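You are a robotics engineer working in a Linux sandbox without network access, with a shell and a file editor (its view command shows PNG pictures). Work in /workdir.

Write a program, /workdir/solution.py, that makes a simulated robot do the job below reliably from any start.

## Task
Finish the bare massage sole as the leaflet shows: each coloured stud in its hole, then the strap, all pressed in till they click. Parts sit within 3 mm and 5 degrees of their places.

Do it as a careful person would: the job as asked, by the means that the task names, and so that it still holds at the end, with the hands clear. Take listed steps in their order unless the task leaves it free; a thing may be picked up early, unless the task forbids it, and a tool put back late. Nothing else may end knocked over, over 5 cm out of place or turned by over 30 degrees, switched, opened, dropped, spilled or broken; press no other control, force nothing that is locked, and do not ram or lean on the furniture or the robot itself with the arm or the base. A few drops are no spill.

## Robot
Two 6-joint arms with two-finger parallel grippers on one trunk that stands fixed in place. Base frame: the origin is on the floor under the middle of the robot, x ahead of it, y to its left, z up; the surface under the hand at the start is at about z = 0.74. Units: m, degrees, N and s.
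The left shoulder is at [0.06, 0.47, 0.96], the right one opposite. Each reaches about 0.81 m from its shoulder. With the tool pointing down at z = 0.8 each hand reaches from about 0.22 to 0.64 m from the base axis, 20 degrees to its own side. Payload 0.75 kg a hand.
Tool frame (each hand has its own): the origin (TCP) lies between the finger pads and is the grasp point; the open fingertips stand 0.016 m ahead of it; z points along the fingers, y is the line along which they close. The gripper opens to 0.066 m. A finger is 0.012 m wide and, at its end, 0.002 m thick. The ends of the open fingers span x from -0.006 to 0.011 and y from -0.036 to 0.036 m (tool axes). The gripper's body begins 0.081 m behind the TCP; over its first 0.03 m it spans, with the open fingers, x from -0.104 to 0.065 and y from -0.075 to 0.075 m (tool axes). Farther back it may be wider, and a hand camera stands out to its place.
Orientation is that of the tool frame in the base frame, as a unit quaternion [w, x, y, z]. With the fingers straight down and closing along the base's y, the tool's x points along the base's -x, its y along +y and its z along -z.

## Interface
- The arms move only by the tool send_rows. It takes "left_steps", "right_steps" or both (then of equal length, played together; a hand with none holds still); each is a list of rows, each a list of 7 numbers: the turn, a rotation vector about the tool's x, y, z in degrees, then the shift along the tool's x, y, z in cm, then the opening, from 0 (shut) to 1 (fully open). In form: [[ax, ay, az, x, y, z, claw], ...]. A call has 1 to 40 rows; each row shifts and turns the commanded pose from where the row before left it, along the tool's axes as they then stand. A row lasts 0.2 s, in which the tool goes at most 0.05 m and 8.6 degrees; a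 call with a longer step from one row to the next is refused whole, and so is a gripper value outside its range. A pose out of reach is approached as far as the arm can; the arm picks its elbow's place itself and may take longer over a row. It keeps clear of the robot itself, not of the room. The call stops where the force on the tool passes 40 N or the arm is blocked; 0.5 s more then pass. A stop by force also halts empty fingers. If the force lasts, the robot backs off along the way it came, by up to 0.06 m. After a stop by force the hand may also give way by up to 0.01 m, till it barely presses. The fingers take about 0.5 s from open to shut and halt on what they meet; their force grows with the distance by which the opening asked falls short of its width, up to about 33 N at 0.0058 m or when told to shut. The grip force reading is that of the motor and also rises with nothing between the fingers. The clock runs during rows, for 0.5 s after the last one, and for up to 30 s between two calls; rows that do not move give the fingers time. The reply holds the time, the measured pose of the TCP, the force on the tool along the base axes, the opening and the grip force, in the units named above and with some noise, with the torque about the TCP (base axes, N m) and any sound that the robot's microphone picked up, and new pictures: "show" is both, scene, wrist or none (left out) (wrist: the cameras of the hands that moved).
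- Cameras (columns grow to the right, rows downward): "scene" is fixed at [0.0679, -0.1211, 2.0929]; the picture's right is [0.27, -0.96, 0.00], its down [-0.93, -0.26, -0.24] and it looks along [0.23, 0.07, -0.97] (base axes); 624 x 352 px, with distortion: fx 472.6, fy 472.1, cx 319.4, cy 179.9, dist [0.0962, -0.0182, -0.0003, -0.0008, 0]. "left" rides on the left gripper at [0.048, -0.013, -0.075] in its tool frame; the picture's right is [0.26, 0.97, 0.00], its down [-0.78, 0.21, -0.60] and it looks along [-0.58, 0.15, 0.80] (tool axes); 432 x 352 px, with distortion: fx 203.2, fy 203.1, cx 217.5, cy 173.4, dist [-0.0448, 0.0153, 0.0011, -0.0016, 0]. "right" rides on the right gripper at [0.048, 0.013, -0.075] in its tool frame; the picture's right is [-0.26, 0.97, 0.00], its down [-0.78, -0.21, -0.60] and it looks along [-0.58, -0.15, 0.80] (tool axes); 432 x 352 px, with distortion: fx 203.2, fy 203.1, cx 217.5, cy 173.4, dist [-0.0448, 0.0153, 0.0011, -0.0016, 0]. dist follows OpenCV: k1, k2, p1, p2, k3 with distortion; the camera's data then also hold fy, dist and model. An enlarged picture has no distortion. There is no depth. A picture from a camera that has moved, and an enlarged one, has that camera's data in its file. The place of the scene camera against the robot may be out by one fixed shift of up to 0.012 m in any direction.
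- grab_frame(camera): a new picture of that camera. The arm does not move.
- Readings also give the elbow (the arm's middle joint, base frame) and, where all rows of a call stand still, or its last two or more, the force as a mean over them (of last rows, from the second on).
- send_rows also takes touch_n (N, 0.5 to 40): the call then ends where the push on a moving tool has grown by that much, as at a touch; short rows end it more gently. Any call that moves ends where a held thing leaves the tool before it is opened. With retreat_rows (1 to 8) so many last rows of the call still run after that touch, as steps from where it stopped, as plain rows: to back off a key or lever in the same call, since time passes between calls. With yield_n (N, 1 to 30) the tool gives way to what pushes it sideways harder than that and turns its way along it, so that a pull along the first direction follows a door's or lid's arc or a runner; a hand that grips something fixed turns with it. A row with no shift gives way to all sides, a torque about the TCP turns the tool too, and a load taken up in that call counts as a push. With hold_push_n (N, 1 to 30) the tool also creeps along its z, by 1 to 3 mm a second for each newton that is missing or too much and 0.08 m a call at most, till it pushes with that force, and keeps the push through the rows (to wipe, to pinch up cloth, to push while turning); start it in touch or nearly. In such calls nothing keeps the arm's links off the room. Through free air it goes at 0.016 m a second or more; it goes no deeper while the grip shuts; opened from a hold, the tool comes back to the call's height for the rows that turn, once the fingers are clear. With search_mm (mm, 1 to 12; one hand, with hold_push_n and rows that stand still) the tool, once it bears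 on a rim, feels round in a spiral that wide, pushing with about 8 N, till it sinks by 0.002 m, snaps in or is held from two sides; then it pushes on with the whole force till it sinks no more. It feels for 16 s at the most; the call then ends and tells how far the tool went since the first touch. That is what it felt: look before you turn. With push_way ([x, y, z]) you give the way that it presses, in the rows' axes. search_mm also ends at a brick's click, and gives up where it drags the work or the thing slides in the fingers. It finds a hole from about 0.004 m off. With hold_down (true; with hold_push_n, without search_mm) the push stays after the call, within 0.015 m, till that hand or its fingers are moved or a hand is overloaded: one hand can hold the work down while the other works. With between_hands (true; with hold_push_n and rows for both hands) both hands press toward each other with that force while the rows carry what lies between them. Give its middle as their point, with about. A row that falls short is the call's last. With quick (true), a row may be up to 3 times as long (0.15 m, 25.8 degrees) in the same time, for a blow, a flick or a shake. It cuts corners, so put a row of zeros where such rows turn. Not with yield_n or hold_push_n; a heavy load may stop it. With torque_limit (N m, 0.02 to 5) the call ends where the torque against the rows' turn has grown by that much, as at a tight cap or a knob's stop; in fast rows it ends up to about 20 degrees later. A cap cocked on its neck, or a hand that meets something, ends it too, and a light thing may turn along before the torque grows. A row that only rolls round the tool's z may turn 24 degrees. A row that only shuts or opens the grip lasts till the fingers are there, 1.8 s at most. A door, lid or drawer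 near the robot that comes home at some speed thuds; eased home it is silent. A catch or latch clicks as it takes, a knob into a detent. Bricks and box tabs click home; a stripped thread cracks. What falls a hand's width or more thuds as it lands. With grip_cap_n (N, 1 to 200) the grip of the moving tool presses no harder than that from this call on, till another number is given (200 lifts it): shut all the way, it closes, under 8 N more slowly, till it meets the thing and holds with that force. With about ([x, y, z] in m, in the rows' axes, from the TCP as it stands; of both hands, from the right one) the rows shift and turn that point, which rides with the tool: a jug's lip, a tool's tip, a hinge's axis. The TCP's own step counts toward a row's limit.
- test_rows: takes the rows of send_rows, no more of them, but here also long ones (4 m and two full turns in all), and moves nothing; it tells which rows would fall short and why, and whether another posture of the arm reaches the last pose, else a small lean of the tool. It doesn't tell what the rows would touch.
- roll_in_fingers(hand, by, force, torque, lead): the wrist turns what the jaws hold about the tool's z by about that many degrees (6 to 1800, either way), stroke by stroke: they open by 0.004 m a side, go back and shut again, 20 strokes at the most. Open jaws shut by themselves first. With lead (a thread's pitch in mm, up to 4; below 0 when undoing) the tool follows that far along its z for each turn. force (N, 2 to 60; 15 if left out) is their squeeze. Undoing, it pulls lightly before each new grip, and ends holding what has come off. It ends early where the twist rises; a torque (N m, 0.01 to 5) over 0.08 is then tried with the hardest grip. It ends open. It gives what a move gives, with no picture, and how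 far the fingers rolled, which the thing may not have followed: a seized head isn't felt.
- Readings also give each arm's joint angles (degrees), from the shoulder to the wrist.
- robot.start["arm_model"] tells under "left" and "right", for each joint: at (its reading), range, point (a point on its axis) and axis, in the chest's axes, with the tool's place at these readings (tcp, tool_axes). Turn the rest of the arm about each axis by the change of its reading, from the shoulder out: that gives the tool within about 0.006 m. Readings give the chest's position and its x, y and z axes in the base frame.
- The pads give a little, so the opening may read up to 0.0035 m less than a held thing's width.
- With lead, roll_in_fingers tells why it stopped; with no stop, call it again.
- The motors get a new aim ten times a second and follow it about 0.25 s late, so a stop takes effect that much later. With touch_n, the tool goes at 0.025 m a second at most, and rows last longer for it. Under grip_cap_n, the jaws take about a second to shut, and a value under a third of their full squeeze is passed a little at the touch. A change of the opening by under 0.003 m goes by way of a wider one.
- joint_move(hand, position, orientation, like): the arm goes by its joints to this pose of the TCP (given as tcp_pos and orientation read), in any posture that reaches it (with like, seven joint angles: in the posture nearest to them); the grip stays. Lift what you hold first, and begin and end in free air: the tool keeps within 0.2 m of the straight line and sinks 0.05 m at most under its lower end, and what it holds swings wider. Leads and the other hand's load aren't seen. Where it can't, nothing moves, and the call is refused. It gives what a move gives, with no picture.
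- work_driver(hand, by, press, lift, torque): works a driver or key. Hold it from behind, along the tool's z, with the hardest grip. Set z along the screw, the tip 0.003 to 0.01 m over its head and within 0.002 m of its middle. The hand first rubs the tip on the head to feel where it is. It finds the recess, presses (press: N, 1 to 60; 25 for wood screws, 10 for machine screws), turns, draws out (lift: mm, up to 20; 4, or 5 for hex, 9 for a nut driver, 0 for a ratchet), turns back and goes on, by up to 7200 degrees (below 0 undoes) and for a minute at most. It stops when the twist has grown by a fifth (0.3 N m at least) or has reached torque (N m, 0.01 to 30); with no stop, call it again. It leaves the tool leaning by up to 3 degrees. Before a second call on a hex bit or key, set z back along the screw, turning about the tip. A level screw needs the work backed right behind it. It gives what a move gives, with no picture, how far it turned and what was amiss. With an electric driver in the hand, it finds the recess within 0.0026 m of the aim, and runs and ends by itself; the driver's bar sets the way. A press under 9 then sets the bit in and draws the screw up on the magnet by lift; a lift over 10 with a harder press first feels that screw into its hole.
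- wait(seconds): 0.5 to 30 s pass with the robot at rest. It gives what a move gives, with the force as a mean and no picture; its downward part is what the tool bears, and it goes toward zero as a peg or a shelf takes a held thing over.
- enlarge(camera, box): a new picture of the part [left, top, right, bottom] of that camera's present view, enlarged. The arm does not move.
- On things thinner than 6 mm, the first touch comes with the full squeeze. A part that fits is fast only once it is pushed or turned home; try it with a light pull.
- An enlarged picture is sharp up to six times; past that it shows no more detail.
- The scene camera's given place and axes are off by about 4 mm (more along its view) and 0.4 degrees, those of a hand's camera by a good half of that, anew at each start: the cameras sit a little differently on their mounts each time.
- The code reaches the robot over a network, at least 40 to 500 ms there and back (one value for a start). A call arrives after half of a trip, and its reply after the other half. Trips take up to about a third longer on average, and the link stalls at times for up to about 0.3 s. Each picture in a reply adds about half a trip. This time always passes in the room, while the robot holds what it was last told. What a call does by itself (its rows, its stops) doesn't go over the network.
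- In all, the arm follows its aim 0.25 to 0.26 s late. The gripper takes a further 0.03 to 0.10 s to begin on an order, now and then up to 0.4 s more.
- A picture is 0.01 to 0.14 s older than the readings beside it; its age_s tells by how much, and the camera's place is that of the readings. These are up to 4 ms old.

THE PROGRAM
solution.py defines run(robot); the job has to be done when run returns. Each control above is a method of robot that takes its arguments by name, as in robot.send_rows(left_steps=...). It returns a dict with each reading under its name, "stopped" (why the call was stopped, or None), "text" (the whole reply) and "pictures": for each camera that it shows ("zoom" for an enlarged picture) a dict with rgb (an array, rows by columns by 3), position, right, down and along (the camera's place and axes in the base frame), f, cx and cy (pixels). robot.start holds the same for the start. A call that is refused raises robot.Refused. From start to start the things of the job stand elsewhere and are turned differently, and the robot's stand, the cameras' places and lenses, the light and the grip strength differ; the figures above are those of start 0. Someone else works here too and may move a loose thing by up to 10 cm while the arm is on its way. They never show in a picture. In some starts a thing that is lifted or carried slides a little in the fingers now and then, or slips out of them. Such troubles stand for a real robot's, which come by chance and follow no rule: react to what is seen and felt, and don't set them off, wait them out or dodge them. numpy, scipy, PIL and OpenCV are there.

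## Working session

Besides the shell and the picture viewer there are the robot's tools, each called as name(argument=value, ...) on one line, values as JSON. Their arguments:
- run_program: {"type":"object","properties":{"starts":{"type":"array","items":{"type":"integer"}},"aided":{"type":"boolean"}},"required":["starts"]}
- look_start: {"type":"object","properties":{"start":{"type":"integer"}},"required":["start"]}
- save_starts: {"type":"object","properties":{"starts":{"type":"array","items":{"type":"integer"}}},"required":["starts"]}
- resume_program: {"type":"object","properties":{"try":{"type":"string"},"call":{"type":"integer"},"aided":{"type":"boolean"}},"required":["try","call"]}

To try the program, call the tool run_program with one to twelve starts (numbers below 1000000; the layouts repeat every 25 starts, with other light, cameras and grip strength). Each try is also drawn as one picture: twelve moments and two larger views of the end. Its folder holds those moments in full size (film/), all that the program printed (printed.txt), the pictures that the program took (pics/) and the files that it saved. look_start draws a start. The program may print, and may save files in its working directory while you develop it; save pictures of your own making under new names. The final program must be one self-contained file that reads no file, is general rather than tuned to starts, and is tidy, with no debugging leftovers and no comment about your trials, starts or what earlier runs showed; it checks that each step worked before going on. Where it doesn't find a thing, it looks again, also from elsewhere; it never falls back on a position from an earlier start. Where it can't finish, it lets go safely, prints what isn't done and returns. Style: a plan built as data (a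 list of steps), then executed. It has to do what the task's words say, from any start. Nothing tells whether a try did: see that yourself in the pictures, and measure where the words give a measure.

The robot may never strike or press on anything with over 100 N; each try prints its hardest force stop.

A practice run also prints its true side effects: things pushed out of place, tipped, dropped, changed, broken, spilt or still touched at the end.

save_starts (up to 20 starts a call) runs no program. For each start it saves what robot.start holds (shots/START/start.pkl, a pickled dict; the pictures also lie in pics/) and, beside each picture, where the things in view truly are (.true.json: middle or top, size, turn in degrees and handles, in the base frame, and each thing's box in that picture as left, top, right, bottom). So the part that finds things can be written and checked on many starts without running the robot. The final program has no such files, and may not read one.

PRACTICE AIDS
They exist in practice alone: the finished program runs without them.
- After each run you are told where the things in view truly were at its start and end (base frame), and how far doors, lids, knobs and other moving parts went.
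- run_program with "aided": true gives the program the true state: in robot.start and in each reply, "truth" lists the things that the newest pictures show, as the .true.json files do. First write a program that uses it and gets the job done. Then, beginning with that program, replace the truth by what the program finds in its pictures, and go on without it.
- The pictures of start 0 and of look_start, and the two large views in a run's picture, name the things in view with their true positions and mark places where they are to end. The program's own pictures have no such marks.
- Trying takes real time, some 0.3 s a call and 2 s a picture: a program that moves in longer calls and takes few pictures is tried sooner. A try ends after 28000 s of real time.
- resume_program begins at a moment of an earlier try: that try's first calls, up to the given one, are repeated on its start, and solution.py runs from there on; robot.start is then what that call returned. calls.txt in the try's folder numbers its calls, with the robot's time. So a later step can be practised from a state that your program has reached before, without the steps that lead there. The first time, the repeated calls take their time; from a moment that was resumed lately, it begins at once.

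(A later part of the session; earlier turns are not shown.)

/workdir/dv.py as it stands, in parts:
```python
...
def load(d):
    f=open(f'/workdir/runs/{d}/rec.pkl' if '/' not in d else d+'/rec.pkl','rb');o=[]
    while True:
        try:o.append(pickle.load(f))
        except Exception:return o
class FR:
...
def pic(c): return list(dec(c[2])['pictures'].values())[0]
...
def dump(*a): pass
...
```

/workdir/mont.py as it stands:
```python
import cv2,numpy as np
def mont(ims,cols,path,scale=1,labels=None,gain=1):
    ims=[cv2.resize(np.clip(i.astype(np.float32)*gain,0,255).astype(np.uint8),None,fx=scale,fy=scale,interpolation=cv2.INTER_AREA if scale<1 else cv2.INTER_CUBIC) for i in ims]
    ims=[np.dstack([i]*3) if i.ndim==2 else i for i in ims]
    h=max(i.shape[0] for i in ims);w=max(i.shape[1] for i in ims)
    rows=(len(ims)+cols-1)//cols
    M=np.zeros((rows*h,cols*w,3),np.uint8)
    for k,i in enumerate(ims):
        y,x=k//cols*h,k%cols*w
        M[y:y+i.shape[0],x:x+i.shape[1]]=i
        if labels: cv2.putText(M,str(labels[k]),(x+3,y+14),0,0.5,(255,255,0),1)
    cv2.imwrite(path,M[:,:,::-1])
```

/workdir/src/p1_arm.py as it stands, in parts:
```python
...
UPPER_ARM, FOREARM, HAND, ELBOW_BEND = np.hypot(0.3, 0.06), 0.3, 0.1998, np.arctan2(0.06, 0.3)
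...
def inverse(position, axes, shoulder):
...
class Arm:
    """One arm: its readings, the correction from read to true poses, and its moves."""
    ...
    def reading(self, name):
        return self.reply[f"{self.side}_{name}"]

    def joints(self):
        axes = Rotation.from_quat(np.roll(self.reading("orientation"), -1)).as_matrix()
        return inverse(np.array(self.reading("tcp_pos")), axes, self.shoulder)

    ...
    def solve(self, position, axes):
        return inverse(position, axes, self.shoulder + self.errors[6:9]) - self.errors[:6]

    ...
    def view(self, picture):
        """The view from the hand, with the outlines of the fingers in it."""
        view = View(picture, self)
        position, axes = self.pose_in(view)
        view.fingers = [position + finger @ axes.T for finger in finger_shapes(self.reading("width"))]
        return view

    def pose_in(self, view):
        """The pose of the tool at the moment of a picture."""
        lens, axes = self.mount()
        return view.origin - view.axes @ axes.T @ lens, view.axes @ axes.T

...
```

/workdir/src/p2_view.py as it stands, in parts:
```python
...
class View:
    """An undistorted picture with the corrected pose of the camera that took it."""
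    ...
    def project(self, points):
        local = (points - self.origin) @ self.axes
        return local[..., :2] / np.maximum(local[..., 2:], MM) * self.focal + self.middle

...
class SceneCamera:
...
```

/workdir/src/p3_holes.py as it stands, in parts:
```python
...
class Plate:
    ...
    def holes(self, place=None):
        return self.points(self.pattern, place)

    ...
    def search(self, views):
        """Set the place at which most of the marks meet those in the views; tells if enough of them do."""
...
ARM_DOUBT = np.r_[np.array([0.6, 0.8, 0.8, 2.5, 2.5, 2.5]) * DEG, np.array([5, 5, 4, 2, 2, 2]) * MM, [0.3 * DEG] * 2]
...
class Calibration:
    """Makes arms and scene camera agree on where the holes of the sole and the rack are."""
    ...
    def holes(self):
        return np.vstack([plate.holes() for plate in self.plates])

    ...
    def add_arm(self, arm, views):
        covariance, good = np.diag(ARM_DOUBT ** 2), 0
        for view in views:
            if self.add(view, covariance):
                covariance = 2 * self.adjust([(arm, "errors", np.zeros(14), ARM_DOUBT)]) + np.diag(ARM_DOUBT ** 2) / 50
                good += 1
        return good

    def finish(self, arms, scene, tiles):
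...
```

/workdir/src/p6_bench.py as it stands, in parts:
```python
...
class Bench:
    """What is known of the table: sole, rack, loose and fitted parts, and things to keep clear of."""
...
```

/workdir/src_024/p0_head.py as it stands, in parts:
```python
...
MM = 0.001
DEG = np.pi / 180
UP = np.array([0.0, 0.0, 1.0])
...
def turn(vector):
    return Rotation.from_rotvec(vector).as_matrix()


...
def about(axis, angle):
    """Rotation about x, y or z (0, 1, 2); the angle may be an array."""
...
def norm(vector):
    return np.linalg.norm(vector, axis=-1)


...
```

```bash
cd /workdir; cat ed.py sumlog.py surv.py dv.py vf.py b7.py c5.py c6.py; ls runs | tail -12
```

```text
def sub(f,a,b):
    f='/workdir/src/'+[x for x in __import__('os').listdir('/workdir/src') if x.startswith(f)][0];s=open(f).read();assert s.count(a)==1,(f,a,s.count(a));open(f,'w').write(s.replace(a,b))
def between(f,a,b,new):
    f='/workdir/src/'+[x for x in __import__('os').listdir('/workdir/src') if x.startswith(f)][0];s=open(f).read();i=s.index(a);j=s.index(b,i) if b else len(s);open(f,'w').write(s[:i]+new+s[j:])
import sys,re
bad='-b' in sys.argv
for d in [a for a in sys.argv[1:] if a[0]!='-']:
    L=open(d+'/log.txt').read().split('\n');o='';low=None;n=0;print('==',d,L[-2])
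    for l in L:
        m=re.match(r'\[(\d+)\] +(\S+) ?(.*)',l)
        if not m: continue
        c,k,r=m.groups();v=lambda i=0:re.sub(r'\s+',' ',re.findall(r'\[([^\]]*)\]',r)[i].strip());z=lambda i=0:v(i).split()[-1]
        rd=lambda s:' '.join(str(round(float(x))) for x in s.replace(',','').split())
        if k=='lower': low=v();n+=1
        elif k=='inspect': o+=f"\n{c} {r[:3]} T{float(re.search(r'tilt (\S+)',r)[1]):.0f}"
        elif k=='route': x=r.split();o+=f" {x[1][0]}{x[3]}{'S' if x[5]=='True' else 'r'}{float(x[0]):.0f}"
        elif k=='closed': o+=f" lo{n}({rd(low)})";n=0
        elif k=='moved':
            if max(abs(float(x)) for x in v().split())>1.8 or abs(float(v(1).split()[1]))>4: o+=f" MV({rd(v())}|{rd(v(1))})"
        elif k=='TEXT':
            if 'snap' in r: o+=' SNAP'
            if 'thud' in r: o+=' THUD'
        elif k=='sunk': o+=f" lo{n}({rd(low)}) s({rd(v())})";n=0
        elif k=='felt': o+=f" FELT({rd(v())})"
        elif k in('pushed','tipped'): o+=f" {k[0]}({rd(v())}|{rd(v(1))})"
        elif k=='risen':
            if abs(float(z())-30)>8: o+=f" UP({rd(v())})"
        elif k=='SETBACK': o+=f' !!{r[:42]}'
    print('\n'.join(l for l in o.split('\n') if not bad or re.search('!!|MV|FELT|UP|THUD',l)))
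from dv import *
import os
def sets(old=True,runs=()):
    if old:
        for n in (9,13,25,22,17,11):
            rb,sc,arms,T,W,Z=d23(n);yield n,T
        for n in (0,2,3,4,5,6,7,8,10,12):
            S=pickle.load(open(f'runs/005_start{n}/survey.pkl','rb'));rb=FR.__new__(FR);rb.start=S[0];sc=SceneCamera(rb)
            yield n,[View(r['pictures']['zoom'],sc) for r in S[1:]]
    for d in runs:
        R=load(d);sc=SceneCamera(FR(R[0][2]));idx=[i for i,c in enumerate(R) if c[0]=='enlarge' and c[1]['camera']=='scene']
        yield int(d.split('start')[1]),[View(pic(R[i]),sc) for k,i in enumerate(idx) if i==idx[0]+k]
def bench(T):
    B=Bench()
    for p in (B.sole,B.rack): p.search(find_holes(T,p.top))
    B.learn_table_colour(T);top=Overhead(T,TABLE+PEG_TIP);B.map_clutter(top);B.loose=B.spot_parts(top);return B,top
import pickle,glob,sys,time
exec(''.join(open(f).read() for f in sorted(glob.glob('/workdir/src/p*.py'))))
from mont import mont
np.set_printoptions(suppress=True,precision=1,linewidth=220)
def log(*a): print(*a)
def dec(r):
    r=dict(r);r['pictures']={k:dict(p,rgb=cv2.imdecode(p['rgb'],1)) for k,p in r['pictures'].items()};return r
def load(d):
    f=open(f'/workdir/runs/{d}/rec.pkl' if '/' not in d else d+'/rec.pkl','rb');o=[]
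    while True:
        try:o.append(pickle.load(f))
        except Exception:return o
class FR:
    def __init__(s,r): s.start=dec(r)
def pic(c): return list(dec(c[2])['pictures'].values())[0]
import json
def pics(d):
    o=[]
    for f in sorted(glob.glob(f'/workdir/runs/{d}/pics/*.png')):
        p={k:np.array(v) if isinstance(v,list) else v for k,v in json.load(open(f[:-3]+'json')).items()};p['rgb']=cv2.imread(f)[...,::-1].copy();o.append((f.split('_')[-1][:-4],p))
    return o
def d23(n):
    P=pics(f'023_start{n}');rb=FR.__new__(FR);rb.start=pickle.load(open(f'/workdir/shots/{n}/start.pkl','rb'))
    sc=SceneCamera(rb);arms={s:Arm(rb,s) for s in ('left','right')};T=[];W=[];Z=[];cur=sc
    for k,p in P[3:]:
        if k in arms: cur=arms[k];W.append(View(p,cur))
        elif k=='zoom': (T if cur is sc else Z).append(View(p,cur))
    return rb,sc,arms,T,W,Z
def truth0(n):
    seen={}
    for c in ('scene','left','right'):
        for t in json.load(open(f'/workdir/shots/{n%25}/pics/000_{c}.true.json'))['things']: seen[(t['name'],tuple(t['centre']))]=t
    return list(seen.values())
def showbench(B,top):
    h=B.relief().heights;im=np.clip(top.rgb*1.4,0,255).astype('u1')
    for z,c in ((.005,(255,255,0)),(.03,(255,0,255)),(.06,(0,255,255))): cv2.drawContours(im,cv2.findContours(np.uint8(h>TABLE+z),1,1)[0],-1,c)
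    cv2.drawContours(im,cv2.findContours(np.uint8(B.tabletop),1,1)[0],-1,(0,0,255))
    return im[::-1,::-1]
def dump(*a): pass
def report(*a): pass
class Cam: pass
def fits(d):
    f=open(f'/workdir/runs/{d}/fits.pkl','rb');o=[]
    while True:
        try:o.append(pickle.load(f))
        except Exception:return o
def mkev(F):
    tag,n,th,evs,extra,truth=F;thing=Thing(*th);E=[]
    for e in evs:
        v=View.__new__(View);v.rgb=np.float32(cv2.imdecode(e['rgb'],1));v.size=np.array(v.rgb.shape[1::-1]);v.camera=Cam();v.camera.table_colour=e['table']
        for k in ('focal','middle','origin','axes','fingers'): setattr(v,k,e[k])
        E.append(Evidence(v,thing,None if e['heights'] is None else Relief(np.float32(cv2.imdecode(e['heights'],-1)/1e4+TABLE))))
    return thing,E
def ov(e,things,crop=None,gain=1.6,size=320):
    v=e.view;k=2;im=cv2.resize(np.uint8(np.clip(v.rgb*gain,0,255)),None,fx=k,fy=k,interpolation=cv2.INTER_CUBIC)
    for f in v.fingers: cv2.polylines(im,[cv2.convexHull(np.int32((v.project(f)+.5)*k))],True,(0,200,255),1)
    for t,c in zip(things,((0,255,0),(255,0,255),(0,0,255))):
        for p in e.outline(t)[1]: cv2.circle(im,tuple(np.int32((p+.5)*k).tolist()),2,c,-1)
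    if crop:
        c=(v.project(things[0].middle())+.5)*k;r=int(crop*e.scale*k);im=cv2.resize(cv2.getRectSubPix(im,(2*r,2*r),tuple(c.tolist())),(size,size),interpolation=cv2.INTER_AREA)
    return im
def tru(F,fit):
    c=fit.position+fit.axes[:,2]*(.0325 if fit.kind=='strap' else -.0025);T=[t for t in (F[5] or []) if fit.kind in t['name']]
    if not T: return np.zeros(3)*np.nan,-1,0
    t=min(T,key=lambda t:norm(t['centre']-c));return (t['centre']-c)/MM,t['tilt'],t['yaw']
class Replay:
    class Refused(Exception): pass
    def __init__(s,d): s.R=load(d);s.start=dec(s.R[0][2]);s.n=0
    def __getattr__(s,name):
        def call(**kw):
            if name=='send_rows' and (s.n+1>=len(s.R) or s.R[s.n+1][0]!=name): return s.last
            s.n+=1
            while s.R[s.n][0]=='send_rows' and name!='send_rows': s.n+=1
            assert s.R[s.n][0]==name,(s.n,name,s.R[s.n][0]);r=dec(s.R[s.n][2])
            if name=='send_rows': s.last=r
            return r
        return call
# vf.py run:a-b[:kind] ... : show fits
import dv
from dv import *
o=[];lab=[]
for a in sys.argv[1:]:
    d,r=a.split(':');lo,hi=map(int,r.split('-'))
    for F in fits(d):
        if not lo<=F[1]<=hi: continue
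        th,E=mkev(F)
        if F[0]=='inspect': th=best_fit([Thing(*g) for g in F[4]],grid(13),E,doubt_of((3,3,1),3 if th.kind=='strap' else 15))
        for e in E: o.append(cv2.resize(ov(e,[th]),None,fx=.4,fy=.4,interpolation=cv2.INTER_AREA));lab.append(f'{d[-3:]} {F[1]} {F[0]} {likeness(th,[e]):.2f}')
mont(o[:16],4,'v/a.png',labels=lab)
from dv import *
def bench_of(n):
    TR=truth0(n);B=Bench()
    s=[t for t in TR if 'sole' in t['name']][0];B.sole.place=np.r_[s['centre'][:2],(s['yaw']+90)*DEG]
    sup=[t['centre'] for t in TR if 'shelf support' in t['name']];B.rack.place=np.r_[np.array(min(sup)[:2])+(.063,-.193),0] if len(sup)==2 else np.r_[B.sole.place[:2]+(-.055,.166),0]
    for t in TR:
        if 'stud' in t['name']:
            k=t['name'].split()[0]
            if t['tilt']: th=resting(k,at_height(t['centre'],TABLE),t['tilt']*DEG,t['yaw']*DEG)
            else: th=Thing(k,np.array(t['centre'])+2.5*MM*UP)
            B.loose.append(th)
        if 'strap' in t['name']: B.loose.append(Thing('strap',at_height(t['centre'],TABLE),about(2,(t['yaw']+90)*DEG)))
    r=B.rack.place
    draw(B.clutter,[np.array([(r[0]+.175+a,r[1]+b,TABLE+.076) for a in (-.005,.005) for b in (.125,.355)])])
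    draw(B.clutter,[np.array([(r[0]+.081+a,r[1]-.314+b,TABLE+.081) for a in (-.022,.022) for b in (-.045,.045)])])
    return B
if __name__=='__main__':
  for n in range(25):
    rb=FR.__new__(FR);rb.start=pickle.load(open(f'/workdir/shots/{n}/start.pkl','rb'));arms=[Arm(rb,s) for s in ('left','right')]
    B=bench_of(n);o=[];t=time.time()
    for step in PLAN:
        th=[x for x in B.loose if x.kind==step[0]][0];seat=B.seat(step);s=step[0][0]+(f'T{th.tilt()/DEG:.0f}' if th.tilt()>.1 else '')
        for k in range(5):
            R=Route(th,seat,arms,B);B.loose.remove(th)
            if k==0: s+=f'[{R.cost:.0f}]'
            s+=R.arm.side[0].upper()+f'{np.arccos(-R.axes[2,2])/DEG:.0f}'
            if R.goal is seat: break
            th=R.goal;B.loose.append(th)
        B.fitted.append(step);o.append(s)
    print(n,' '.join(o),round(time.time()-t))
from dv import *
np.set_printoptions(precision=2)
o=[]
for f in glob.glob('shots/*/start.pkl')+glob.glob('runs/025*/rec.pkl'):
    s=pickle.load(open(f,'rb'));s=s[2] if isinstance(s,tuple) else s;p=s['pictures']['scene'];d=np.array(p['position'])-(.45,0,.74)
    o.append((np.arcsin(d[2]/norm(d))/DEG,f.split('/')[1][-3:],np.array(p['position']),p['f']))
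for e in sorted(o,key=lambda e:e[0]): print(f'{e[1]}:{e[0]:.0f}°',e[2],f'f{e[3]:.0f}',end=' | ')
from b10 import *
import re
A=[]
for d in sys.argv[1:]:
    R=load(d);L=open(f'runs/{d}/log.txt').read().split('\n');ix=[int(re.match(r'\[(\d+)',l)[1]) for l in L if ' lower ' in l];S=set(ix);k=0
    for i in ix:
        k=k+1 if i-1 in S else 0
        if not k: continue
        c=R[i];s='left' if 'left_steps' in c[1] else 'right';j=i-1
        while R[j][0]!='send_rows': j-=1
        p,Q,sh=jr(R[j][2],s);q0=inverse(p,Q,sh);q1=inverse(*jr(c[2],s));qs=[]
        for w in np.array(c[1][s+'_steps']): p=p+Q@w[3:6]/100;Q=Q@turn(w[:3]*DEG);qs.append(inverse(p,Q,sh))
        want=qs[-1]-qs[0];e=(forward(q1,0)[0]-forward(q0+want,0)[0])@about(2,q0[0])
        A.append(np.r_[(qs[0]-q0)/DEG,want/DEG,(q1-q0)/DEG,e/MM,k,norm(forward(q0,0)[0][:2]),(forward(q0+want,0)[0]-forward(q0,0)[0])[2]/MM,c[2]['time_s']-R[j][2]['time_s']])
A=np.array(A);dl,w,g,e,k,r,dz,dt=A[:,:6],A[:,6:12],A[:,12:18],A[:,18:21],A[:,21],A[:,22],A[:,23],A[:,24]
for kk in (1,2,3,4): m=(k==kk)if kk<4 else k>=4;print('step',kk,m.sum(),'err',e[m].mean(0),e[m].std(0),'q',(g-w)[m].mean(0),(g-w)[m].std(0),'dz %.1f dt %.1f'%(dz[m].mean(),dt[m].mean()))
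for j in range(6):
    o=[]
    for lo,hi in ((.04,.15),(.15,.4),(.4,9)):
        for rev in (0,1):
            m=(k>1)&(abs(w[:,j])>lo)&(abs(w[:,j])<=hi)&((abs(dl[:,j])>.05)==rev);x=((g-w)*np.sign(w))[m,j]
            o.append(f'{"R" if rev else "s"}{m.sum():3d} {x.mean():5.2f}±{x.std():.2f}' if m.sum()>3 else ' '*15)
    print(j,' | '.join(o))
pickle.dump(A,open('ctl.pkl','wb'))
023_start17
023_start22
023_start25
023_start9
024_start1
024_start24
024_start4
024_start6
025_start100
025_start105
025_start111
025_start122
```

View /workdir/start0/pics/000_scene.png

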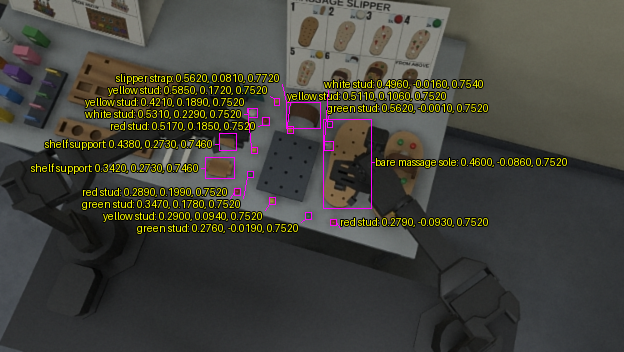

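```bash
cd /workdir && python3 sumlog.py runs/025_start111 runs/025_start105 | cut -c1-260; ls runs/025_start111; cat b10.py | head -20
```

```text
== runs/025_start111 [577] real 1560 cpu 144

72 whi T166 l39r13 lo4(0 0 0) lo7(0 0 0) s(0 0 1)
93 whi T90 l50S5 lo4(1 0 0) lo5(1 -1 -1) s(1 -1 10) FELT(-5 1 0) p(-4 2 0|-4 6 1) !!the white part has not clicked
125 whi T1 lo2(0 0 2) s(0 1 0) SNAP t(0 1 0|-16 -16 0)
135 whi T2 l15S1 lo5(0 1 0) SNAP lo4(0 0 0) s(-1 0 1) p(-2 1 2|-9 15 0)
158 red T0 l30S2 lo5(-2 1 -2) lo5(0 0 -3) s(0 0 9) FELT(2 -3 1) p(1 -3 1|12 -13 0) UP(2 -1 40) !!the red part has not clicked
190 red T2 lo3(0 0 1) s(0 -1 2) SNAP t(-5 -6 -4|13 12 3)
201 red T0 l25S1 lo4(0 0 0) lo2(1 0 0) s(0 0 4) SNAP FELT(2 -4 0) p(2 -4 0|3 -2 2) UP(2 -3 40)
222 red T159 r29r34 lo9(1 2 9) !!stopped in row 22 (right hand): the force  lo4(-1 -1 -1) s(1 1 0) UP(1 1 38)
255 red T91 l41r8 lo4(0 0 0) MV(3 0 2|0 -3 0) lo5(0 0 0) s(0 0 0)
275 red T1 l15S0 lo5(0 0 0) lo4(0 1 -2) s(0 1 9) SNAP FELT(1 -3 0) p(1 -2 2|-10 15 1)
299 gre T0 l15r5 lo3(0 1 1) lo4(-1 1 -1) s(0 0 0)
318 gre T1 r20S0 lo4(0 -3 -2) lo3(-2 -2 0) s(-2 -2 11) SNAP FELT(1 1 0) p(0 0 2|-15 -12 0)
341 gre T1 l15S1 lo4(-1 0 0) lo3(-1 0 -3) s(-1 0 8) SNAP FELT(1 -3 1) p(1 -2 1|-12 16 -1)
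363 gre T1 l20S1 lo5(0 0 0) lo5(-1 0 0) s(-1 0 11) FELT(1 -4 3) p(0 -3 6|-12 20 2) !!the green part has not clicked
395 gre T1 lo3(-1 0 1) s(-1 0 1) SNAP t(-3 5 -3|-8 15 0)
405 yel T0 l15S0 lo5(0 1 -1) lo3(1 0 1) s(0 0 10) SNAP FELT(1 -5 1) p(1 -4 2|-5 10 0)
429 yel T2 r15S0 lo6(0 2 0) SNAP lo4(0 0 0) s(0 0 0) p(0 0 0|4 6 2)
453 yel T1 r15S0 lo3(0 -2 0) lo5(-1 -2 -2) s(-1 -1 9) SNAP FELT(1 2 0) p(1 1 1|-13 -15 1)
477 yel T1 l25S1 lo5(-1 0 -1) lo4(0 0 1) s(0 1 10) FELT(2 -4 1) p(2 -4 1|-6 9 0) !!the yellow part has not clicked
508 yel T2 lo3(0 1 -1) s(0 0 0) SNAP t(0 -1 0|-13 -13 0)
519 str T1 l30S5 lo4(0 -1 0) !!the sole is not where it was lo9(1 0 1) s(1 0 3)
552 str T2 l30S4 lo4(0 1 0) SNAP lo4(-1 0 -6) s(-1 1 2) p(-1 2 3|-18 20 -2)
== runs/025_start105 [759] real 2452 cpu 204

72 whi T2 r20S0 lo7(1 -2 -3) lo5(-2 0 -1) s(-1 -1 11) FELT(0 -1 3) p(-1 -1 4|-10 -9 0) !!the white part has not clicked
107 whi T0 lo2(-2 -1 0) s(1 1 0) SNAP t(-1 0 -1|-16 -11 -2)
116 whi T2 r15S0 lo4(0 -1 0) lo3(-1 -1 0) s(-1 -1 11) SNAP FELT(1 1 0) p(0 0 0|-3 -2 0)
138 red T1 r15S0 lo5(-1 0 0) lo3(0 -1 0) s(0 0 8) SNAP FELT(4 2 0) p(2 2 0|-18 -13 -1)
161 red T1 r15S0 lo4(0 1 1) lo5(-2 -1 -2) s(-2 -1 10) SNAP FELT(1 1 1) p(0 0 1|-12 -10 -1)
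186 red T1 l35S5 lo4(0 1 -1) lo6(0 -1 0) s(1 -2 11) FELT(-1 -2 6) MV(-2 0 -3|0 -6 0) lo5(-1 1 -1) s(-1 1 5) FELT(3 -4 5) lo3(0 2 -1) s(-1 2 11) FELT(-1 1 6) !!the red part does not go in lo5(1 0 -1) s(3 -2 11) FELT(2 -2 5) UP(1 -2 39)
249 red T2 r15S0 lo3(-1 0 0) lo5(-1 -1 -2) s(0 -1 10) SNAP FELT(1 1 1) p(1 1 1|2 2 1)
272 gre T0 r15S1 lo3(0 0 0) lo3(-1 0 -2) s(-1 0 10) SNAP FELT(2 2 2) p(2 1 2|-8 -4 -2)
293 gre T0 r15S1 lo5(1 0 -1) lo4(-1 0 -2) s(0 0 10) FELT(2 2 0) p(1 1 1|-8 -8 0) !!the green part has not clicked
324 gre T4 SNAP lo4(-3 -2 -3) s(-3 -2 -1) t(-4 -3 1|-14 -13 -1)
335 gre T0 r25S2 lo3(1 -2 -2) lo6(-1 -1 -2) s(0 0 9) FELT(0 0 2) p(0 0 2|0 0 2) !!the green part has not clicked
367 gre T8 lo3(-1 0 0) s(0 1 0) SNAP t(-1 0 0|2 1 2)
377 yel T4 r20S1 lo5(-1 -1 -3) lo3(0 -1 1) s(0 -1 8) FELT(2 1 3) p(2 1 3|0 0 1) !!the yellow part has not clicked
408 yel T3 lo3(0 0 1) s(0 -1 2) SNAP t(-3 -2 0|-2 -1 1)
418 yel T0 r35S4 lo5(-1 -1 -2) lo9(-2 1 -1) s(-3 0 11) FELT(2 -5 2) p(2 -5 2|-1 0 2) !!the yellow part has not clicked
454 yel T1 SNAP lo3(0 0 2) s(0 1 -1) t(0 1 -1|-3 -4 2)
465 yel T0 l20r5 lo4(0 0 0) lo6(0 0 0) s(0 2 4) FELT(0 2 1) UP(2 -3 38)
489 yel T3 r15S0 lo5(-1 0 -2) lo5(-2 -3 -1) s(-2 -2 10) FELT(1 1 1) p(-1 0 2|-9 -8 -1) !!the yellow part has not clicked
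521 yel T2 lo5(2 0 0) s(1 0 1) SNAP t(-2 -2 -1|-12 -10 0)
534 yel T1 l30r10 lo4(0 1 -1) lo4(-1 0 -1) s(1 1 1)
555 yel T2 r15S0 lo4(1 0 1) lo5(0 -1 -2) s(1 -1 10) SNAP FELT(2 1 1) p(1 0 1|-9 -7 -1)
579 str T3 r50r12 !!stopped in row 5 (right hand): the force o !!no strap part is to be seen !!no strap part is to be seen !!no strap part is to be seen !!no strap part is to be seen !!no strap part is to be seen !!no strap part is to be seen !!no strap part i
calls.txt
film
film.png
fits.pkl
log.txt
pics
printed.txt
rec.pkl
solution.py
from dv import *
np.set_printoptions(precision=2)
def jr(r,s):
    sh=np.array([.06,.47 if s=='left' else -.47,.96]);Q=Rotation.from_quat(np.roll(r[s+'_orientation'],-1)).as_matrix();p=np.array(r[s+'_tcp_pos']);return p,Q,sh
def track(d):
    R=load(d);cmd={s:jr(R[0][2],s)[:2] for s in('left','right')};out=[];since={'left':0,'right':0}
    for i,c in enumerate(R):
        if c[0]!='send_rows': continue
        r=c[2];s='left' if 'left_steps' in c[1] else 'right';p,Q=cmd[s];rows=np.array(c[1][s+'_steps'])
        for w in rows: p=p+Q@w[3:6]/100;Q=Q@turn(w[:3]*DEG)
        pm,Qm,sh=jr(r,s);since[s]+=1
        if r['stopped']: p,Q=pm,Qm;since[s]=0
        elif 'hold_push_n' in c[1]: since[s]=1000
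        cmd[s]=p,Q;out.append((i,s,r['time_s'],len(rows),since[s],inverse(p,Q,sh)/DEG,inverse(pm,Qm,sh)/DEG))
    return out
if __name__=='__main__':
  T=track('024_start24')
  for a,b in zip(T,T[1:]):
    if 312<=b[0]<365: print(b[0],f'{b[2]-a[2]:4.1f}',f'{b[3]:2d}',f'{b[4]:2d}','dc',' '.join(f'{x:6.2f}' for x in b[5]-a[5]),'| m-c',' '.join(f'{x:5.2f}' for x in b[6]-b[5]),f'| {b[6][1]:.0f} {b[6][2]:.0f}')
```

```bash
cd /workdir && python3 c6.py 025_start105 025_start111 025_start122; grep -h "friction\|^\[[0-9]*\] cal" runs/025*/log.txt | cut -c1-330; python3 sumlog.py runs/024_start4 | cut -c1-200; grep -n "  lower" runs/025_start111/log.txt | sed -n 30,62p | cut -c1-120
```

```text
step 1 124 err [ 0.63 -0.11  0.49] [1.52 0.87 2.76] q [-0.01  0.07 -0.21 -0.02  0.12  0.03] [0.1  0.25 0.37 0.33 0.33 0.42] dz -14.7 dt 2.4
step 2 121 err [-0.03 -0.06 -0.15] [1.37 0.76 2.04] q [ 0.    0.01  0.04 -0.03 -0.06  0.  ] [0.08 0.17 0.31 0.38 0.31 0.45] dz -5.3 dt 1.4
step 3 91 err [0.12 0.12 0.08] [1.26 0.67 1.4 ] q [ 0.01  0.02 -0.06  0.03  0.03  0.01] [0.07 0.13 0.3  0.34 0.33 0.4 ] dz -2.2 dt 1.3
step 4 85 err [0.24 0.3  0.31] [1.34 0.79 1.82] q [ 0.03 -0.02  0.    0.05 -0.06  0.03] [0.07 0.16 0.24 0.39 0.34 0.53] dz -1.9 dt 1.3
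0 s 88 -0.01±0.08 | R 78 -0.03±0.08 | s  8 -0.06±0.14 | R 18  0.01±0.08 |                 |                
1 s 79  0.01±0.10 |                 | s 95  0.01±0.13 |                 | s 80 -0.02±0.23 |                
2 s 47  0.10±0.19 | R 35  0.12±0.19 | s 37  0.01±0.21 | R 71  0.10±0.24 | s 13  0.13±0.36 | R 61  0.24±0.35
3 s 35  0.17±0.24 | R 51  0.09±0.28 | s 39  0.12±0.33 | R 59  0.05±0.31 | s 38  0.11±0.52 | R 45  0.22±0.45
4 s 28  0.05±0.24 | R 14  0.20±0.26 | s 64  0.08±0.29 | R 33  0.09±0.29 | s111  0.06±0.32 | R 30  0.25±0.41
5 s 26  0.13±0.41 | R 24  0.15±0.37 | s 40  0.19±0.31 | R 58  0.24±0.42 | s 45  0.12±0.45 | R 78  0.31±0.44
[7] friction left [15.2 95.7 42.4  6.1 15.   2.2]
[14] friction right [ 6.  89.7 35.7 14.3 17.1 21.9]
[64] cal 13:0.14 11:0.13 8:0.10 11:0.13 12:0.11 12:0.14 10:0.19 12:0.19 10:0.12 12:0.15 6:0.15 8:4.11 17:1.60 5:0.11 9:0.05 16:0.04
[7] friction left [ 10.9 106.7  15.9  11.    0.   25.2]
[14] friction right [10.9 92.5 53.2 15.8 32.  33. ]
[62] cal 22:0.13 24:0.20 17:0.25 16:0.18 14:0.19 16:0.16 21:0.24 12:0.16 20:0.22 16:0.37 15:0.37 19:0.36 14:1.47 19:0.80 27:0.43 14:1.18 8:0.08 25:0.05 18:0.04 10:0.10 28:0.05 19:0.05
[7] friction left [13.8 83.2 35.   6.8 12.4  4.9]
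[14] friction right [ 15.1 108.2  36.8  15.3  29.9  26.5]
[62] cal 19:0.16 18:0.11 18:0.20 16:0.16 15:0.23 24:0.24 19:0.28 10:0.16 21:0.12 13:0.15 19:0.14 19:0.12 18:0.12 20:0.12 25:0.12 9:0.06 24:0.05 6:0.08 27:0.06 6:0.06
[7] friction left [12.4 91.9 41.  14.5 12.2 22.6]
[14] friction right [ 3.4 86.5 37.6 15.6 24.2 32.3]
[58] cal 8:0.20 24:0.16 7:0.25 13:0.14 18:0.17 21:0.14 16:0.16 14:0.18 20:0.15 17:0.33 11:0.37 18:0.35 13:0.34 18:0.51 23:0.32 15:0.43 6:0.07 9:0.05 18:0.14 20:0.07
== runs/024_start4 [400] real 895 cpu 68

56 whi T2 r15S0 lo5(-1 -1 -1) MV(0 -3 0|0 0 0) p(0 0 1|5 5 13) UP(-13 -4 14)
79 whi T1 r10S0 lo13(0 0 0) MV(0 -3 0|0 1 0) p(0 0 0|0 1 6)
101 red T141 !!there is no red part where it was expected
112 red T2 r15S0 lo11(0 0 0) MV(-1 -3 2|0 -3 0) SNAP p(4 1 -2|0 -1 2)
138 red T179 r44r15 lo15(0 0 1)
160 red T89 r39r8 lo8(-1 0 0) MV(0 -3 0|0 1 0) p(1 0 0|1 17 8) UP(4 -4 18)
183 red T3 r15S0 lo10(0 0 0) MV(0 -3 1|0 -4 0) SNAP p(1 1 -1|8 5 6)
204 red T2 r10S1 lo10(0 -1 -1) MV(-1 -3 1|0 -3 0) p(0 0 0|-6 -5 12) UP(-7 -3 18)
227 gre T3 r15S0 lo10(0 1 -2) MV(0 -3 1|0 -3 0) p(0 1 0|-10 -3 14) UP(-11 -3 9)
249 gre T4 r10S0 lo12(0 -2 -1) MV(1 -3 1|0 -4 0) p(1 2 -1|-6 -3 2)
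274 gre T3 r10S1 lo12(-1 0 -1) MV(0 -3 0|0 -3 0) SNAP p(2 1 0|-5 -1 3)
297 yel T1 r15S0 lo10(0 0 0) MV(0 -3 1|0 -3 0) SNAP p(1 0 -1|-2 0 4)
319 yel T2 r20S2 lo9(-1 -2 -1) MV(-1 -3 0|0 -2 0) p(1 2 0|-2 -2 3)
340 yel T1 r30S4 lo10(-1 -3 -3) MV(0 -3 0|1 1 0) p(0 0 3|-7 0 13) UP(-9 -1 19)
362 yel T2 r15S0 lo10(-1 -1 0) MV(0 -3 0|0 -2 0) SNAP p(2 1 1|-4 -2 2)
383 str T1 r30S4 lo8(-1 -1 -2) MV(1 -1 -1|-2 -4 -1) SNAP p(3 -2 2|6 0 5)
157:[149]       lower [-0.5 -0.7  1.2] [-0.   0.1 -0. ] [2.0, -0.8, 4.6]
158:[150]       lower [ 0.4  0.1 -0. ] [-0.   0.1  0. ] [1.5, -4.2, 4.0]
173:[160]       lower [ 0.1 -2.1 29.8] [-0.3 -0.4 -0.4] [3.0, -1.8, 5.2]
174:[161]       lower [0.5 0.3 7.4] [-0.3 -0.1  0.1] [-8.0, 3.4, 6.0]
175:[162]       lower [-0.6 -0.   1.1] [ 0.4  0.1 -0.2] [-10.0, 7.6, 6.1]
176:[163]       lower [0.8 0.  1. ] [-0.2  0.  -0.2] [2.2, -3.5, 5.0]
177:[164]       lower [-1.7  0.6 -1.9] [0.3 0.1 0.2] [-3.4, 4.3, 4.7]
190:[170]       lower [-5.2  1.8  5.7] [ 0.7  0.8 -0.3] [-14.1, 13.3, 3.8]
191:[171]       lower [ 2.5 -1.4  7.6] [-0.2 -0.4 -0.1] [-16.7, 16.4, 4.4]
192:[172]       lower [-0.6  0.4  0.8] [-0.4  0.1  0.1] [5.1, -6.1, 2.9]
193:[173]       lower [ 2.  -0.9  2. ] [ 0.  -0.1  0.2] [-16.6, 18.6, 2.7]
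194:[174]       lower [ 0.2  0.1 -3.1] [-0.1 -0.1 -0.1] [13.4, -13.7, 5.3]
212:[191]       lower [-2.8  0.4 11.7] [-0.3  0.1 -0.3] [2.8, 3.6, 6.4]
213:[192]       lower [ 1.  -0.2  6.9] [-0.2  0.4  0.3] [-17.0, -14.9, 3.0]
214:[193]       lower [-0.1 -0.1  1.4] [ 0.2 -0.1 -0.2] [4.5, 3.5, 4.8]
229:[203]       lower [-0.9 -2.3 29. ] [-0.1 -0.1 -0.2] [0.7, -1.7, 5.0]
230:[204]       lower [ 1.1 -0.2  8.2] [-0.2 -0.1 -0.2] [-3.5, 0.8, 6.6]
231:[205]       lower [-1.   0.6  0.5] [0.1 0.3 0.3] [-1.1, 1.0, 5.2]
232:[206]       lower [-0.2 -0.  -0. ] [0.  0.  0.1] [-5.0, 0.8, 5.8]
245:[212]       lower [-1.7  1.  12.8] [ 0.6  0.7 -0.1] [3.0, -4.9, 5.3]
246:[213]       lower [0.6 0.1 0.3] [ 0.2 -0.1 -0.1] [4.3, -6.5, 3.6]
264:[225]       lower [-4.5 -1.2 26.5] [0.  0.4 0.3] [0.9, 1.8, 5.4]
265:[226]       lower [ 1.2 -0.9 16.9] [-0.   0.1 -0.1] [-12.5, -12.1, 6.2]
266:[227]       lower [1.3 3.9 9.2] [ 0.7 -0.1 -0.2] [-12.9, -13.7, 8.3]
267:[228]       lower [1.1 3.5 8.9] [ 0.8  0.1 -0.9] [16.4, 19.7, 6.6]
268:[229]       lower [0.7 2.8 8.8] [ 0.7 -0.1 -0.5] [11.4, 17.0, 8.3]
269:[230]       lower [-0.   1.7  9.1] [ 0.2 -0.2  0. ] [7.1, 12.2, 8.8]
270:[231]       lower [-0.   1.4  9.2] [ 0.2 -0.3  0.6] [7.9, 11.5, 16.9]
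271:[232]       lower [0.7 1.3 8.7] [ 0.3  0.  -0.6] [-6.8, -4.7, 23.0]
272:[233]       lower [0.6 2.  8.9] [ 0.6 -0.4  0.3] [-9.1, -5.0, 27.3]
282:[238]       lower [ 2.7  2.2 26.8] [ 0.9 -0.7 -0.2] [-5.2, -14.5, 5.7]
283:[239]       lower [-1.4 -0.6 16. ] [-0.2  0.1  0.1] [-0.4, -1.5, 3.5]
284:[240]       lower [0.7 0.1 3.6] [ 0.   0.2 -0.1] [-8.8, -18.2, 6.2]
```

```bash
cd /workdir && cat > d1.py <<'E'
from dv import *
np.set_printoptions(precision=2)
def cal_of(d):
    R=load(d);rb=FR(R[0][2]);sc=SceneCamera(rb);arms=[Arm(rb,s) for s in('left','right')]
    V={'left':[],'right':[]};T=[];groups=[]
    for i,c in enumerate(R[:75]):
        if c[0]=='enlarge' and c[1]['camera']=='scene':
            if R[i-1][0]!='enlarge': groups.append([])
            groups[-1].append(i)
        if c[0]=='grab_frame' and len(groups)==1: a=arms[c[1]['camera']=='right'];V[a.side].append(a.view(pic(c)));V[a.side][-1].age=pic(c).get('age_s')
    T=[View(pic(R[i]),sc) for i in groups[1][:len(groups[0])]]
    B=Bench()
    for p in (B.sole,B.rack): p.search(T)
    C=Calibration([B.sole,B.rack])
    for a in arms: C.add_arm(a,V[a.side])
    C.finish(arms,sc,T)
    return C,arms,sc,B,T,V
if __name__=='__main__':
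  for d in sys.argv[1:]:
    C,arms,sc,B,T,V=cal_of(d)
    for v,k,p in C.sightings:
        r=v.project(C.holes()[k])-p;n=norm(r)
        print(getattr(v.camera,'side','scene'),len(k),getattr(v,'age',0),'med %.2f'%np.median(n),'mean',r.mean(0),'top',np.sort(n)[-3:])
    for a in arms: print(a.errors/np.r_[[DEG]*6,[MM]*6,DEG,DEG])
E
python3 d1.py 025_start105 025_start122
```

```text
    search 16 of 16
    search 12 of 12
left 22 0.018 med 0.12 mean [0.03 0.07] top [0.3  0.35 0.43]
left 24 0.042 med 0.28 mean [0.22 0.07] top [0.37 0.4  0.55]
left 17 0.044 med 0.24 mean [-0.22 -0.12] top [0.52 0.55 0.61]
left 16 0.048 med 0.19 mean [-0.1  -0.13] top [0.32 0.38 0.54]
left 14 0.027 med 0.20 mean [0.06 0.18] top [0.28 0.32 0.67]
left 16 0.028 med 0.19 mean [-0.05 -0.06] top [0.28 0.3  0.49]
left 21 0.042 med 0.31 mean [ 0.13 -0.01] top [0.4  0.61 0.63]
left 12 0.034 med 0.16 mean [-0.04 -0.01] top [0.33 0.34 0.48]
right 20 0.039 med 0.29 mean [-0.14  0.13] top [0.46 0.52 0.68]
right 16 0.03 med 0.40 mean [-0.31  0.28] top [0.75 0.84 0.86]
right 15 0.051 med 0.33 mean [ 0.19 -0.24] top [0.79 0.9  0.98]
right 19 0.028 med 0.35 mean [-0.02 -0.35] top [0.7  0.95 0.96]
right 14 0.04 med 1.85 mean [ 1.97 -0.26] top [2.29 2.85 3.12]
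right 19 0.038 med 0.60 mean [-0.62  0.33] top [1.89 1.9  2.76]
right 27 0.052 med 0.43 mean [-0.21 -0.12] top [1.04 1.3  1.31]
right 14 0.03 med 1.51 mean [1.54 0.23] top [2.09 2.25 2.34]
scene 8 0 med 0.10 mean [0.07 0.03] top [0.11 0.11 0.2 ]
scene 25 0 med 0.06 mean [ 0.03 -0.02] top [0.11 0.12 0.12]
scene 18 0 med 0.04 mean [-0.    0.02] top [0.07 0.08 0.1 ]
scene 10 0 med 0.10 mean [-0.03  0.04] top [0.11 0.12 0.34]
scene 28 0 med 0.06 mean [-0.01 -0.01] top [0.09 0.1  0.11]
scene 19 0 med 0.06 mean [-0.04 -0.02] top [0.1  0.11 0.12]
[-0.31  0.1   0.22  0.04 -1.11  5.01 -4.1   0.82  2.03 -0.59  0.45  0.21 -0.02  0.21]
[-0.66 -0.31 -0.13  1.85  4.07 -2.41  5.64 -2.7  -1.66 -1.09  0.13  0.93 -0.03 -0.17]
    search 16 of 16
    search 12 of 12
left 8 0.042 med 0.28 mean [0.11 0.19] top [0.33 0.35 0.38]
left 24 0.037 med 0.16 mean [0.11 0.08] top [0.34 0.48 0.67]
left 7 0.037 med 0.23 mean [-0.02 -0.3 ] top [0.34 0.47 0.63]
left 13 0.052 med 0.14 mean [-0.04  0.02] top [0.28 0.32 0.34]
left 18 0.041 med 0.10 mean [-0.08  0.06] top [0.26 0.59 0.66]
left 21 0.052 med 0.12 mean [ 0.01 -0.06] top [0.34 0.41 0.41]
left 16 0.054 med 0.12 mean [-0.02 -0.  ] top [0.28 0.44 0.55]
left 14 0.022 med 0.22 mean [-0.02 -0.07] top [0.28 0.41 0.49]
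right 20 0.042 med 0.17 mean [-0.05  0.14] top [0.33 0.34 0.39]
right 17 0.027 med 0.42 mean [-0.16  0.36] top [0.6  0.6  0.81]
right 11 0.045 med 0.29 mean [ 0.11 -0.27] top [0.57 0.99 1.07]
right 18 0.043 med 0.40 mean [ 0.09 -0.39] top [0.66 0.86 0.92]
right 13 0.028 med 0.45 mean [ 0.42 -0.04] top [0.54 0.63 0.82]
right 18 0.049 med 0.51 mean [-0.46  0.3 ] top [1.18 1.24 1.26]
right 23 0.039 med 0.36 mean [-0.15 -0.19] top [0.74 0.85 0.87]
right 15 0.047 med 0.56 mean [0.48 0.  ] top [0.72 0.77 1.  ]
scene 6 0 med 0.09 mean [0.02 0.09] top [0.09 0.1  0.18]
scene 9 0 med 0.06 mean [ 0.02 -0.04] top [0.09 0.09 0.1 ]
scene 18 0 med 0.10 mean [-0.02 -0.  ] top [0.19 0.19 0.69]
scene 20 0 med 0.09 mean [-0.   -0.02] top [0.14 0.14 0.21]
[-0.52  0.11 -0.25  0.97 -2.15  2.63 -6.17  1.28  0.52 -0.27 -1.93 -2.81 -0.21 -0.3 ]
[-0.81 -0.22  0.21  3.39  2.23 -0.68  8.86 -4.45 -0.65 -3.73 -2.05  2.26 -0.01 -0.06]
```

```bash
cd /workdir && cat > d2.py <<'E'
from d1 import *
for d in sys.argv[1:]:
    R=load(d);rb=FR(R[0][2]);a=Arm(rb,'right')
    for i,c in enumerate(R[:70]):
        if c[0]=='grab_frame' and c[1]['camera']=='right':
            a.reply=R[i-1][2];p=pic(c);v=a.view(p);q=a.solve(*a.pose_in(v));print(a.joints()/DEG,a.reading('joint angles'),(q-a.joints())/DEG)
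E
python3 d2.py 025_start105
```

```text
[  51.37   28.57   86.55  -13.64   48.88 -137.54] [51.4, 28.7, 0.0, 86.4, -13.7, 48.9, -137.5] [ 0.04 -0.05  0.01 -0.1   0.06  0.07]
[58.59 34.85 79.22 -0.4  56.13 -0.17] [58.6, 35.0, 0.0, 79.0, -0.4, 56.3, -0.2] [ 0.05 -0.03 -0.05  0.04  0.18 -0.02]
[ 46.54  53.25  40.19   0.24  86.04 -72.55] [46.6, 53.3, 0.0, 40.1, 0.2, 86.1, -72.6] [ 0.03 -0.16  0.27 -0.06 -0.06  0.  ]
[51.16 33.63 79.21 -0.3  67.92 73.17] [51.1, 33.8, 0.0, 79.1, -0.2, 68.0, 73.1] [-0.04 -0.05  0.1   0.03  0.06 -0.1 ]
[ 36.27  17.71 116.17   0.89  16.35  -0.34] [36.3, 17.8, 0.0, 116.1, 0.7, 16.4, -0.2] [ 0.02 -0.09  0.06 -0.31  0.08  0.27]
[ 69.16  33.34  91.21 -40.56  49.5   93.25] [69.1, 33.4, 0.0, 91.1, -40.5, 49.4, 93.1] [-0.01 -0.12  0.09  0.1  -0.02 -0.09]
[ 25.68  29.08 100.11  42.37  46.81 -97.61] [25.7, 29.2, 0.0, 99.9, 42.2, 47.0, -97.5] [-0.   -0.04 -0.06 -0.2   0.21  0.09]
[51.42 30.11 98.15  0.47 20.13 -0.61] [51.4, 30.2, 0.0, 98.0, 0.5, 20.2, -0.7] [-0.01 -0.12  0.09  0.01  0.09 -0.08]
```

```bash
cd /workdir && cat > d3.py <<'E'
from d1 import *
import dv,os
dv.log=lambda *a:None
def data(d):
    f=f'/tmp/cal_{d}.pkl'
    if not os.path.exists(f):
        C,arms,sc,B,T,V=cal_of(d);o=[]
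        for a in arms:
            S=[]
            for v,k,p in C.sightings:
                if v.camera is a:
                    tool=v.told[1]@a.lens_axes.T;S.append((inverse(v.told[0]-tool@a.lens,tool,a.shoulder),C.holes()[k],(p-v.middle)/v.focal))
            o.append((a.side,a.shoulder,a.lens,a.lens_axes,a.errors,S))
        pickle.dump(o,open(f,'wb'))
    return pickle.load(open(f,'rb'))
def chain(q,sh,tw):
    w=turn(tw[0])@about(2,q[0]);u=w@turn(tw[1])@about(1,q[1]);f=u@turn(tw[2])@about(1,q[2]);r=f@turn(tw[3])@about(2,q[3]);p=r@turn(tw[4])@about(1,q[4]);A=p@turn(tw[5])@about(2,q[5])
    return sh+UPPER_ARM*(u@about(1,ELBOW_BEND))[:,2]+FOREARM*f[:,2]+HAND*A[:,2],A,f,r
def torque(q):
    _,A,f,r=chain(q,0,np.zeros((6,3)));c=A@(-.015,0,.09);m=np.cross(c,-UP)
    return np.array([0,0,0,m@f[:,2],m@r[:,1],m@A[:,2]])
EX={}
for j in range(6):
    EX[f'gear{j}']=(1,lambda x,q,j=j:(np.eye(6)[j]*x[0]*q[j],0))
    EX[f'ecc{j}']=(2,lambda x,q,j=j:(np.eye(6)[j]*(x[0]*np.sin(q[j])+x[1]*np.cos(q[j])),0))
    EX[f'twx{j}']=(1,lambda x,q,j=j:(0,np.outer(np.eye(6)[j],(x[0],0,0))))
for j in (3,4,5):
    EX[f'flex{j}']=(1,lambda x,q,j=j:(np.eye(6)[j]*x[0]*torque(q)[j]/.05,0))
    EX[f'lash{j}']=(1,lambda x,q,j=j:(np.eye(6)[j]*x[0]*np.tanh(torque(q)[j]/.004),0))
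EX['none']=(0,lambda x,q:(0,0))
def fit(D,names):
    side,sh,lens,LA,e0,S=D;n=[EX[k][0] for k in names]
    def res(x):
        o=[x[:14]/ARM_DOUBT*.5,x[14:]/(3*DEG)*.5]
        for q,H,p in S:
            dq=0;tw=np.zeros((6,3))
            for k,y in zip(names,np.split(x[14:],np.cumsum(n))): a,b=EX[k][1](y,q);dq=dq+a;tw=tw+b
            P,A,_,_=chain(q+x[:6]+dq,sh+x[6:9],tw);l=(H-P-A@(lens+x[9:12]))@(A@turn([*x[12:14],0])@LA);o.append(((l[:,:2]/l[:,2:]-p)*203).ravel())
        return np.concatenate(o)
    r=least_squares(res,np.r_[e0,np.zeros(sum(n))],x_scale=.01,max_nfev=8);return np.sqrt((r.fun[14+sum(n):]**2).mean()),r.x
if __name__=='__main__':
  for d in sys.argv[1:]:
    for D in data(d):
        o=sorted((fit(D,[k])+(k,) for k in EX),key=lambda e:e[0]);print(d[-3:],D[0][0],len(D[5]),'%.2f'%[e[0] for e in o if e[2]=='none'][0],' '.join(f'{k}:{r:.2f}{x[14:]/DEG}' for r,x,k in o[:4]))
E
time python3 d3.py 025_start105 025_start122 025_start111 024_start1 024_start4 024_start6 024_start24
```

```text
105 l 8 0.19 twx0:0.18[0.23] twx3:0.18[-0.06] flex4:0.18[-0.06] lash3:0.19[0.02]
105 r 8 0.69 twx5:0.49[-0.44] ecc0:0.49[1.26 1.55] twx4:0.52[-0.3] twx0:0.60[0.69]
122 l 8 0.17 flex3:0.15[0.08] ecc3:0.16[-0.16 -0.18] flex4:0.16[-0.07] lash3:0.16[0.03]
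122 r 8 0.36 ecc0:0.25[0.4  0.83] twx0:0.27[0.41] twx4:0.31[-0.13] lash3:0.31[0.11]
111 l 8 0.20 twx0:0.16[0.42] ecc3:0.17[-0.01  0.35] ecc0:0.18[-0.36  0.33] twx1:0.19[-0.09]
111 r 8 0.13 ecc2:0.11[0.13 0.04] ecc1:0.11[0.33 0.36] ecc4:0.12[0.13 0.09] lash4:0.12[-0.13]
rt1 l 8 0.17 twx1:0.16[0.09] twx0:0.16[0.21] ecc3:0.17[0.11 0.03] gear3:0.17[0.1]
rt1 r 8 0.19 twx4:0.16[-0.07] twx5:0.16[-0.1] ecc4:0.17[-0.04 -0.21] ecc2:0.17[-0.27 -0.01]
rt4 l 8 0.16 twx1:0.15[0.1] ecc3:0.15[-0.06 -0.26] twx2:0.15[0.03] twx4:0.16[-0.05]
rt4 r 6 0.32 twx0:0.23[0.45] ecc3:0.26[-0.2   0.41] ecc0:0.26[0.37 0.64] lash3:0.28[0.1]
rt6 l 7 1.28 ecc0:1.22[ 1.79 -1.67] ecc5:1.25[-0.32  0.34] ecc2:1.25[ 0.46 -0.1 ] lash4:1.26[0.94]
rt6 r 8 0.19 ecc4:0.16[-0.28 -0.3 ] twx0:0.17[0.17] ecc2:0.18[-0.15  0.02] flex4:0.18[0.04]
t24 l 8 0.57 twx5:0.43[0.45] twx4:0.45[0.28] twx0:0.48[-1.] twx2:0.49[-0.2]
t24 r 8 0.34 twx0:0.21[0.54] ecc2:0.29[-0.37 -0.17] ecc0:0.30[0.62 0.46] ecc1:0.30[-0.67 -0.54]
real	1m16.283s
user	1m18.787s
sys	0m2.848s
```

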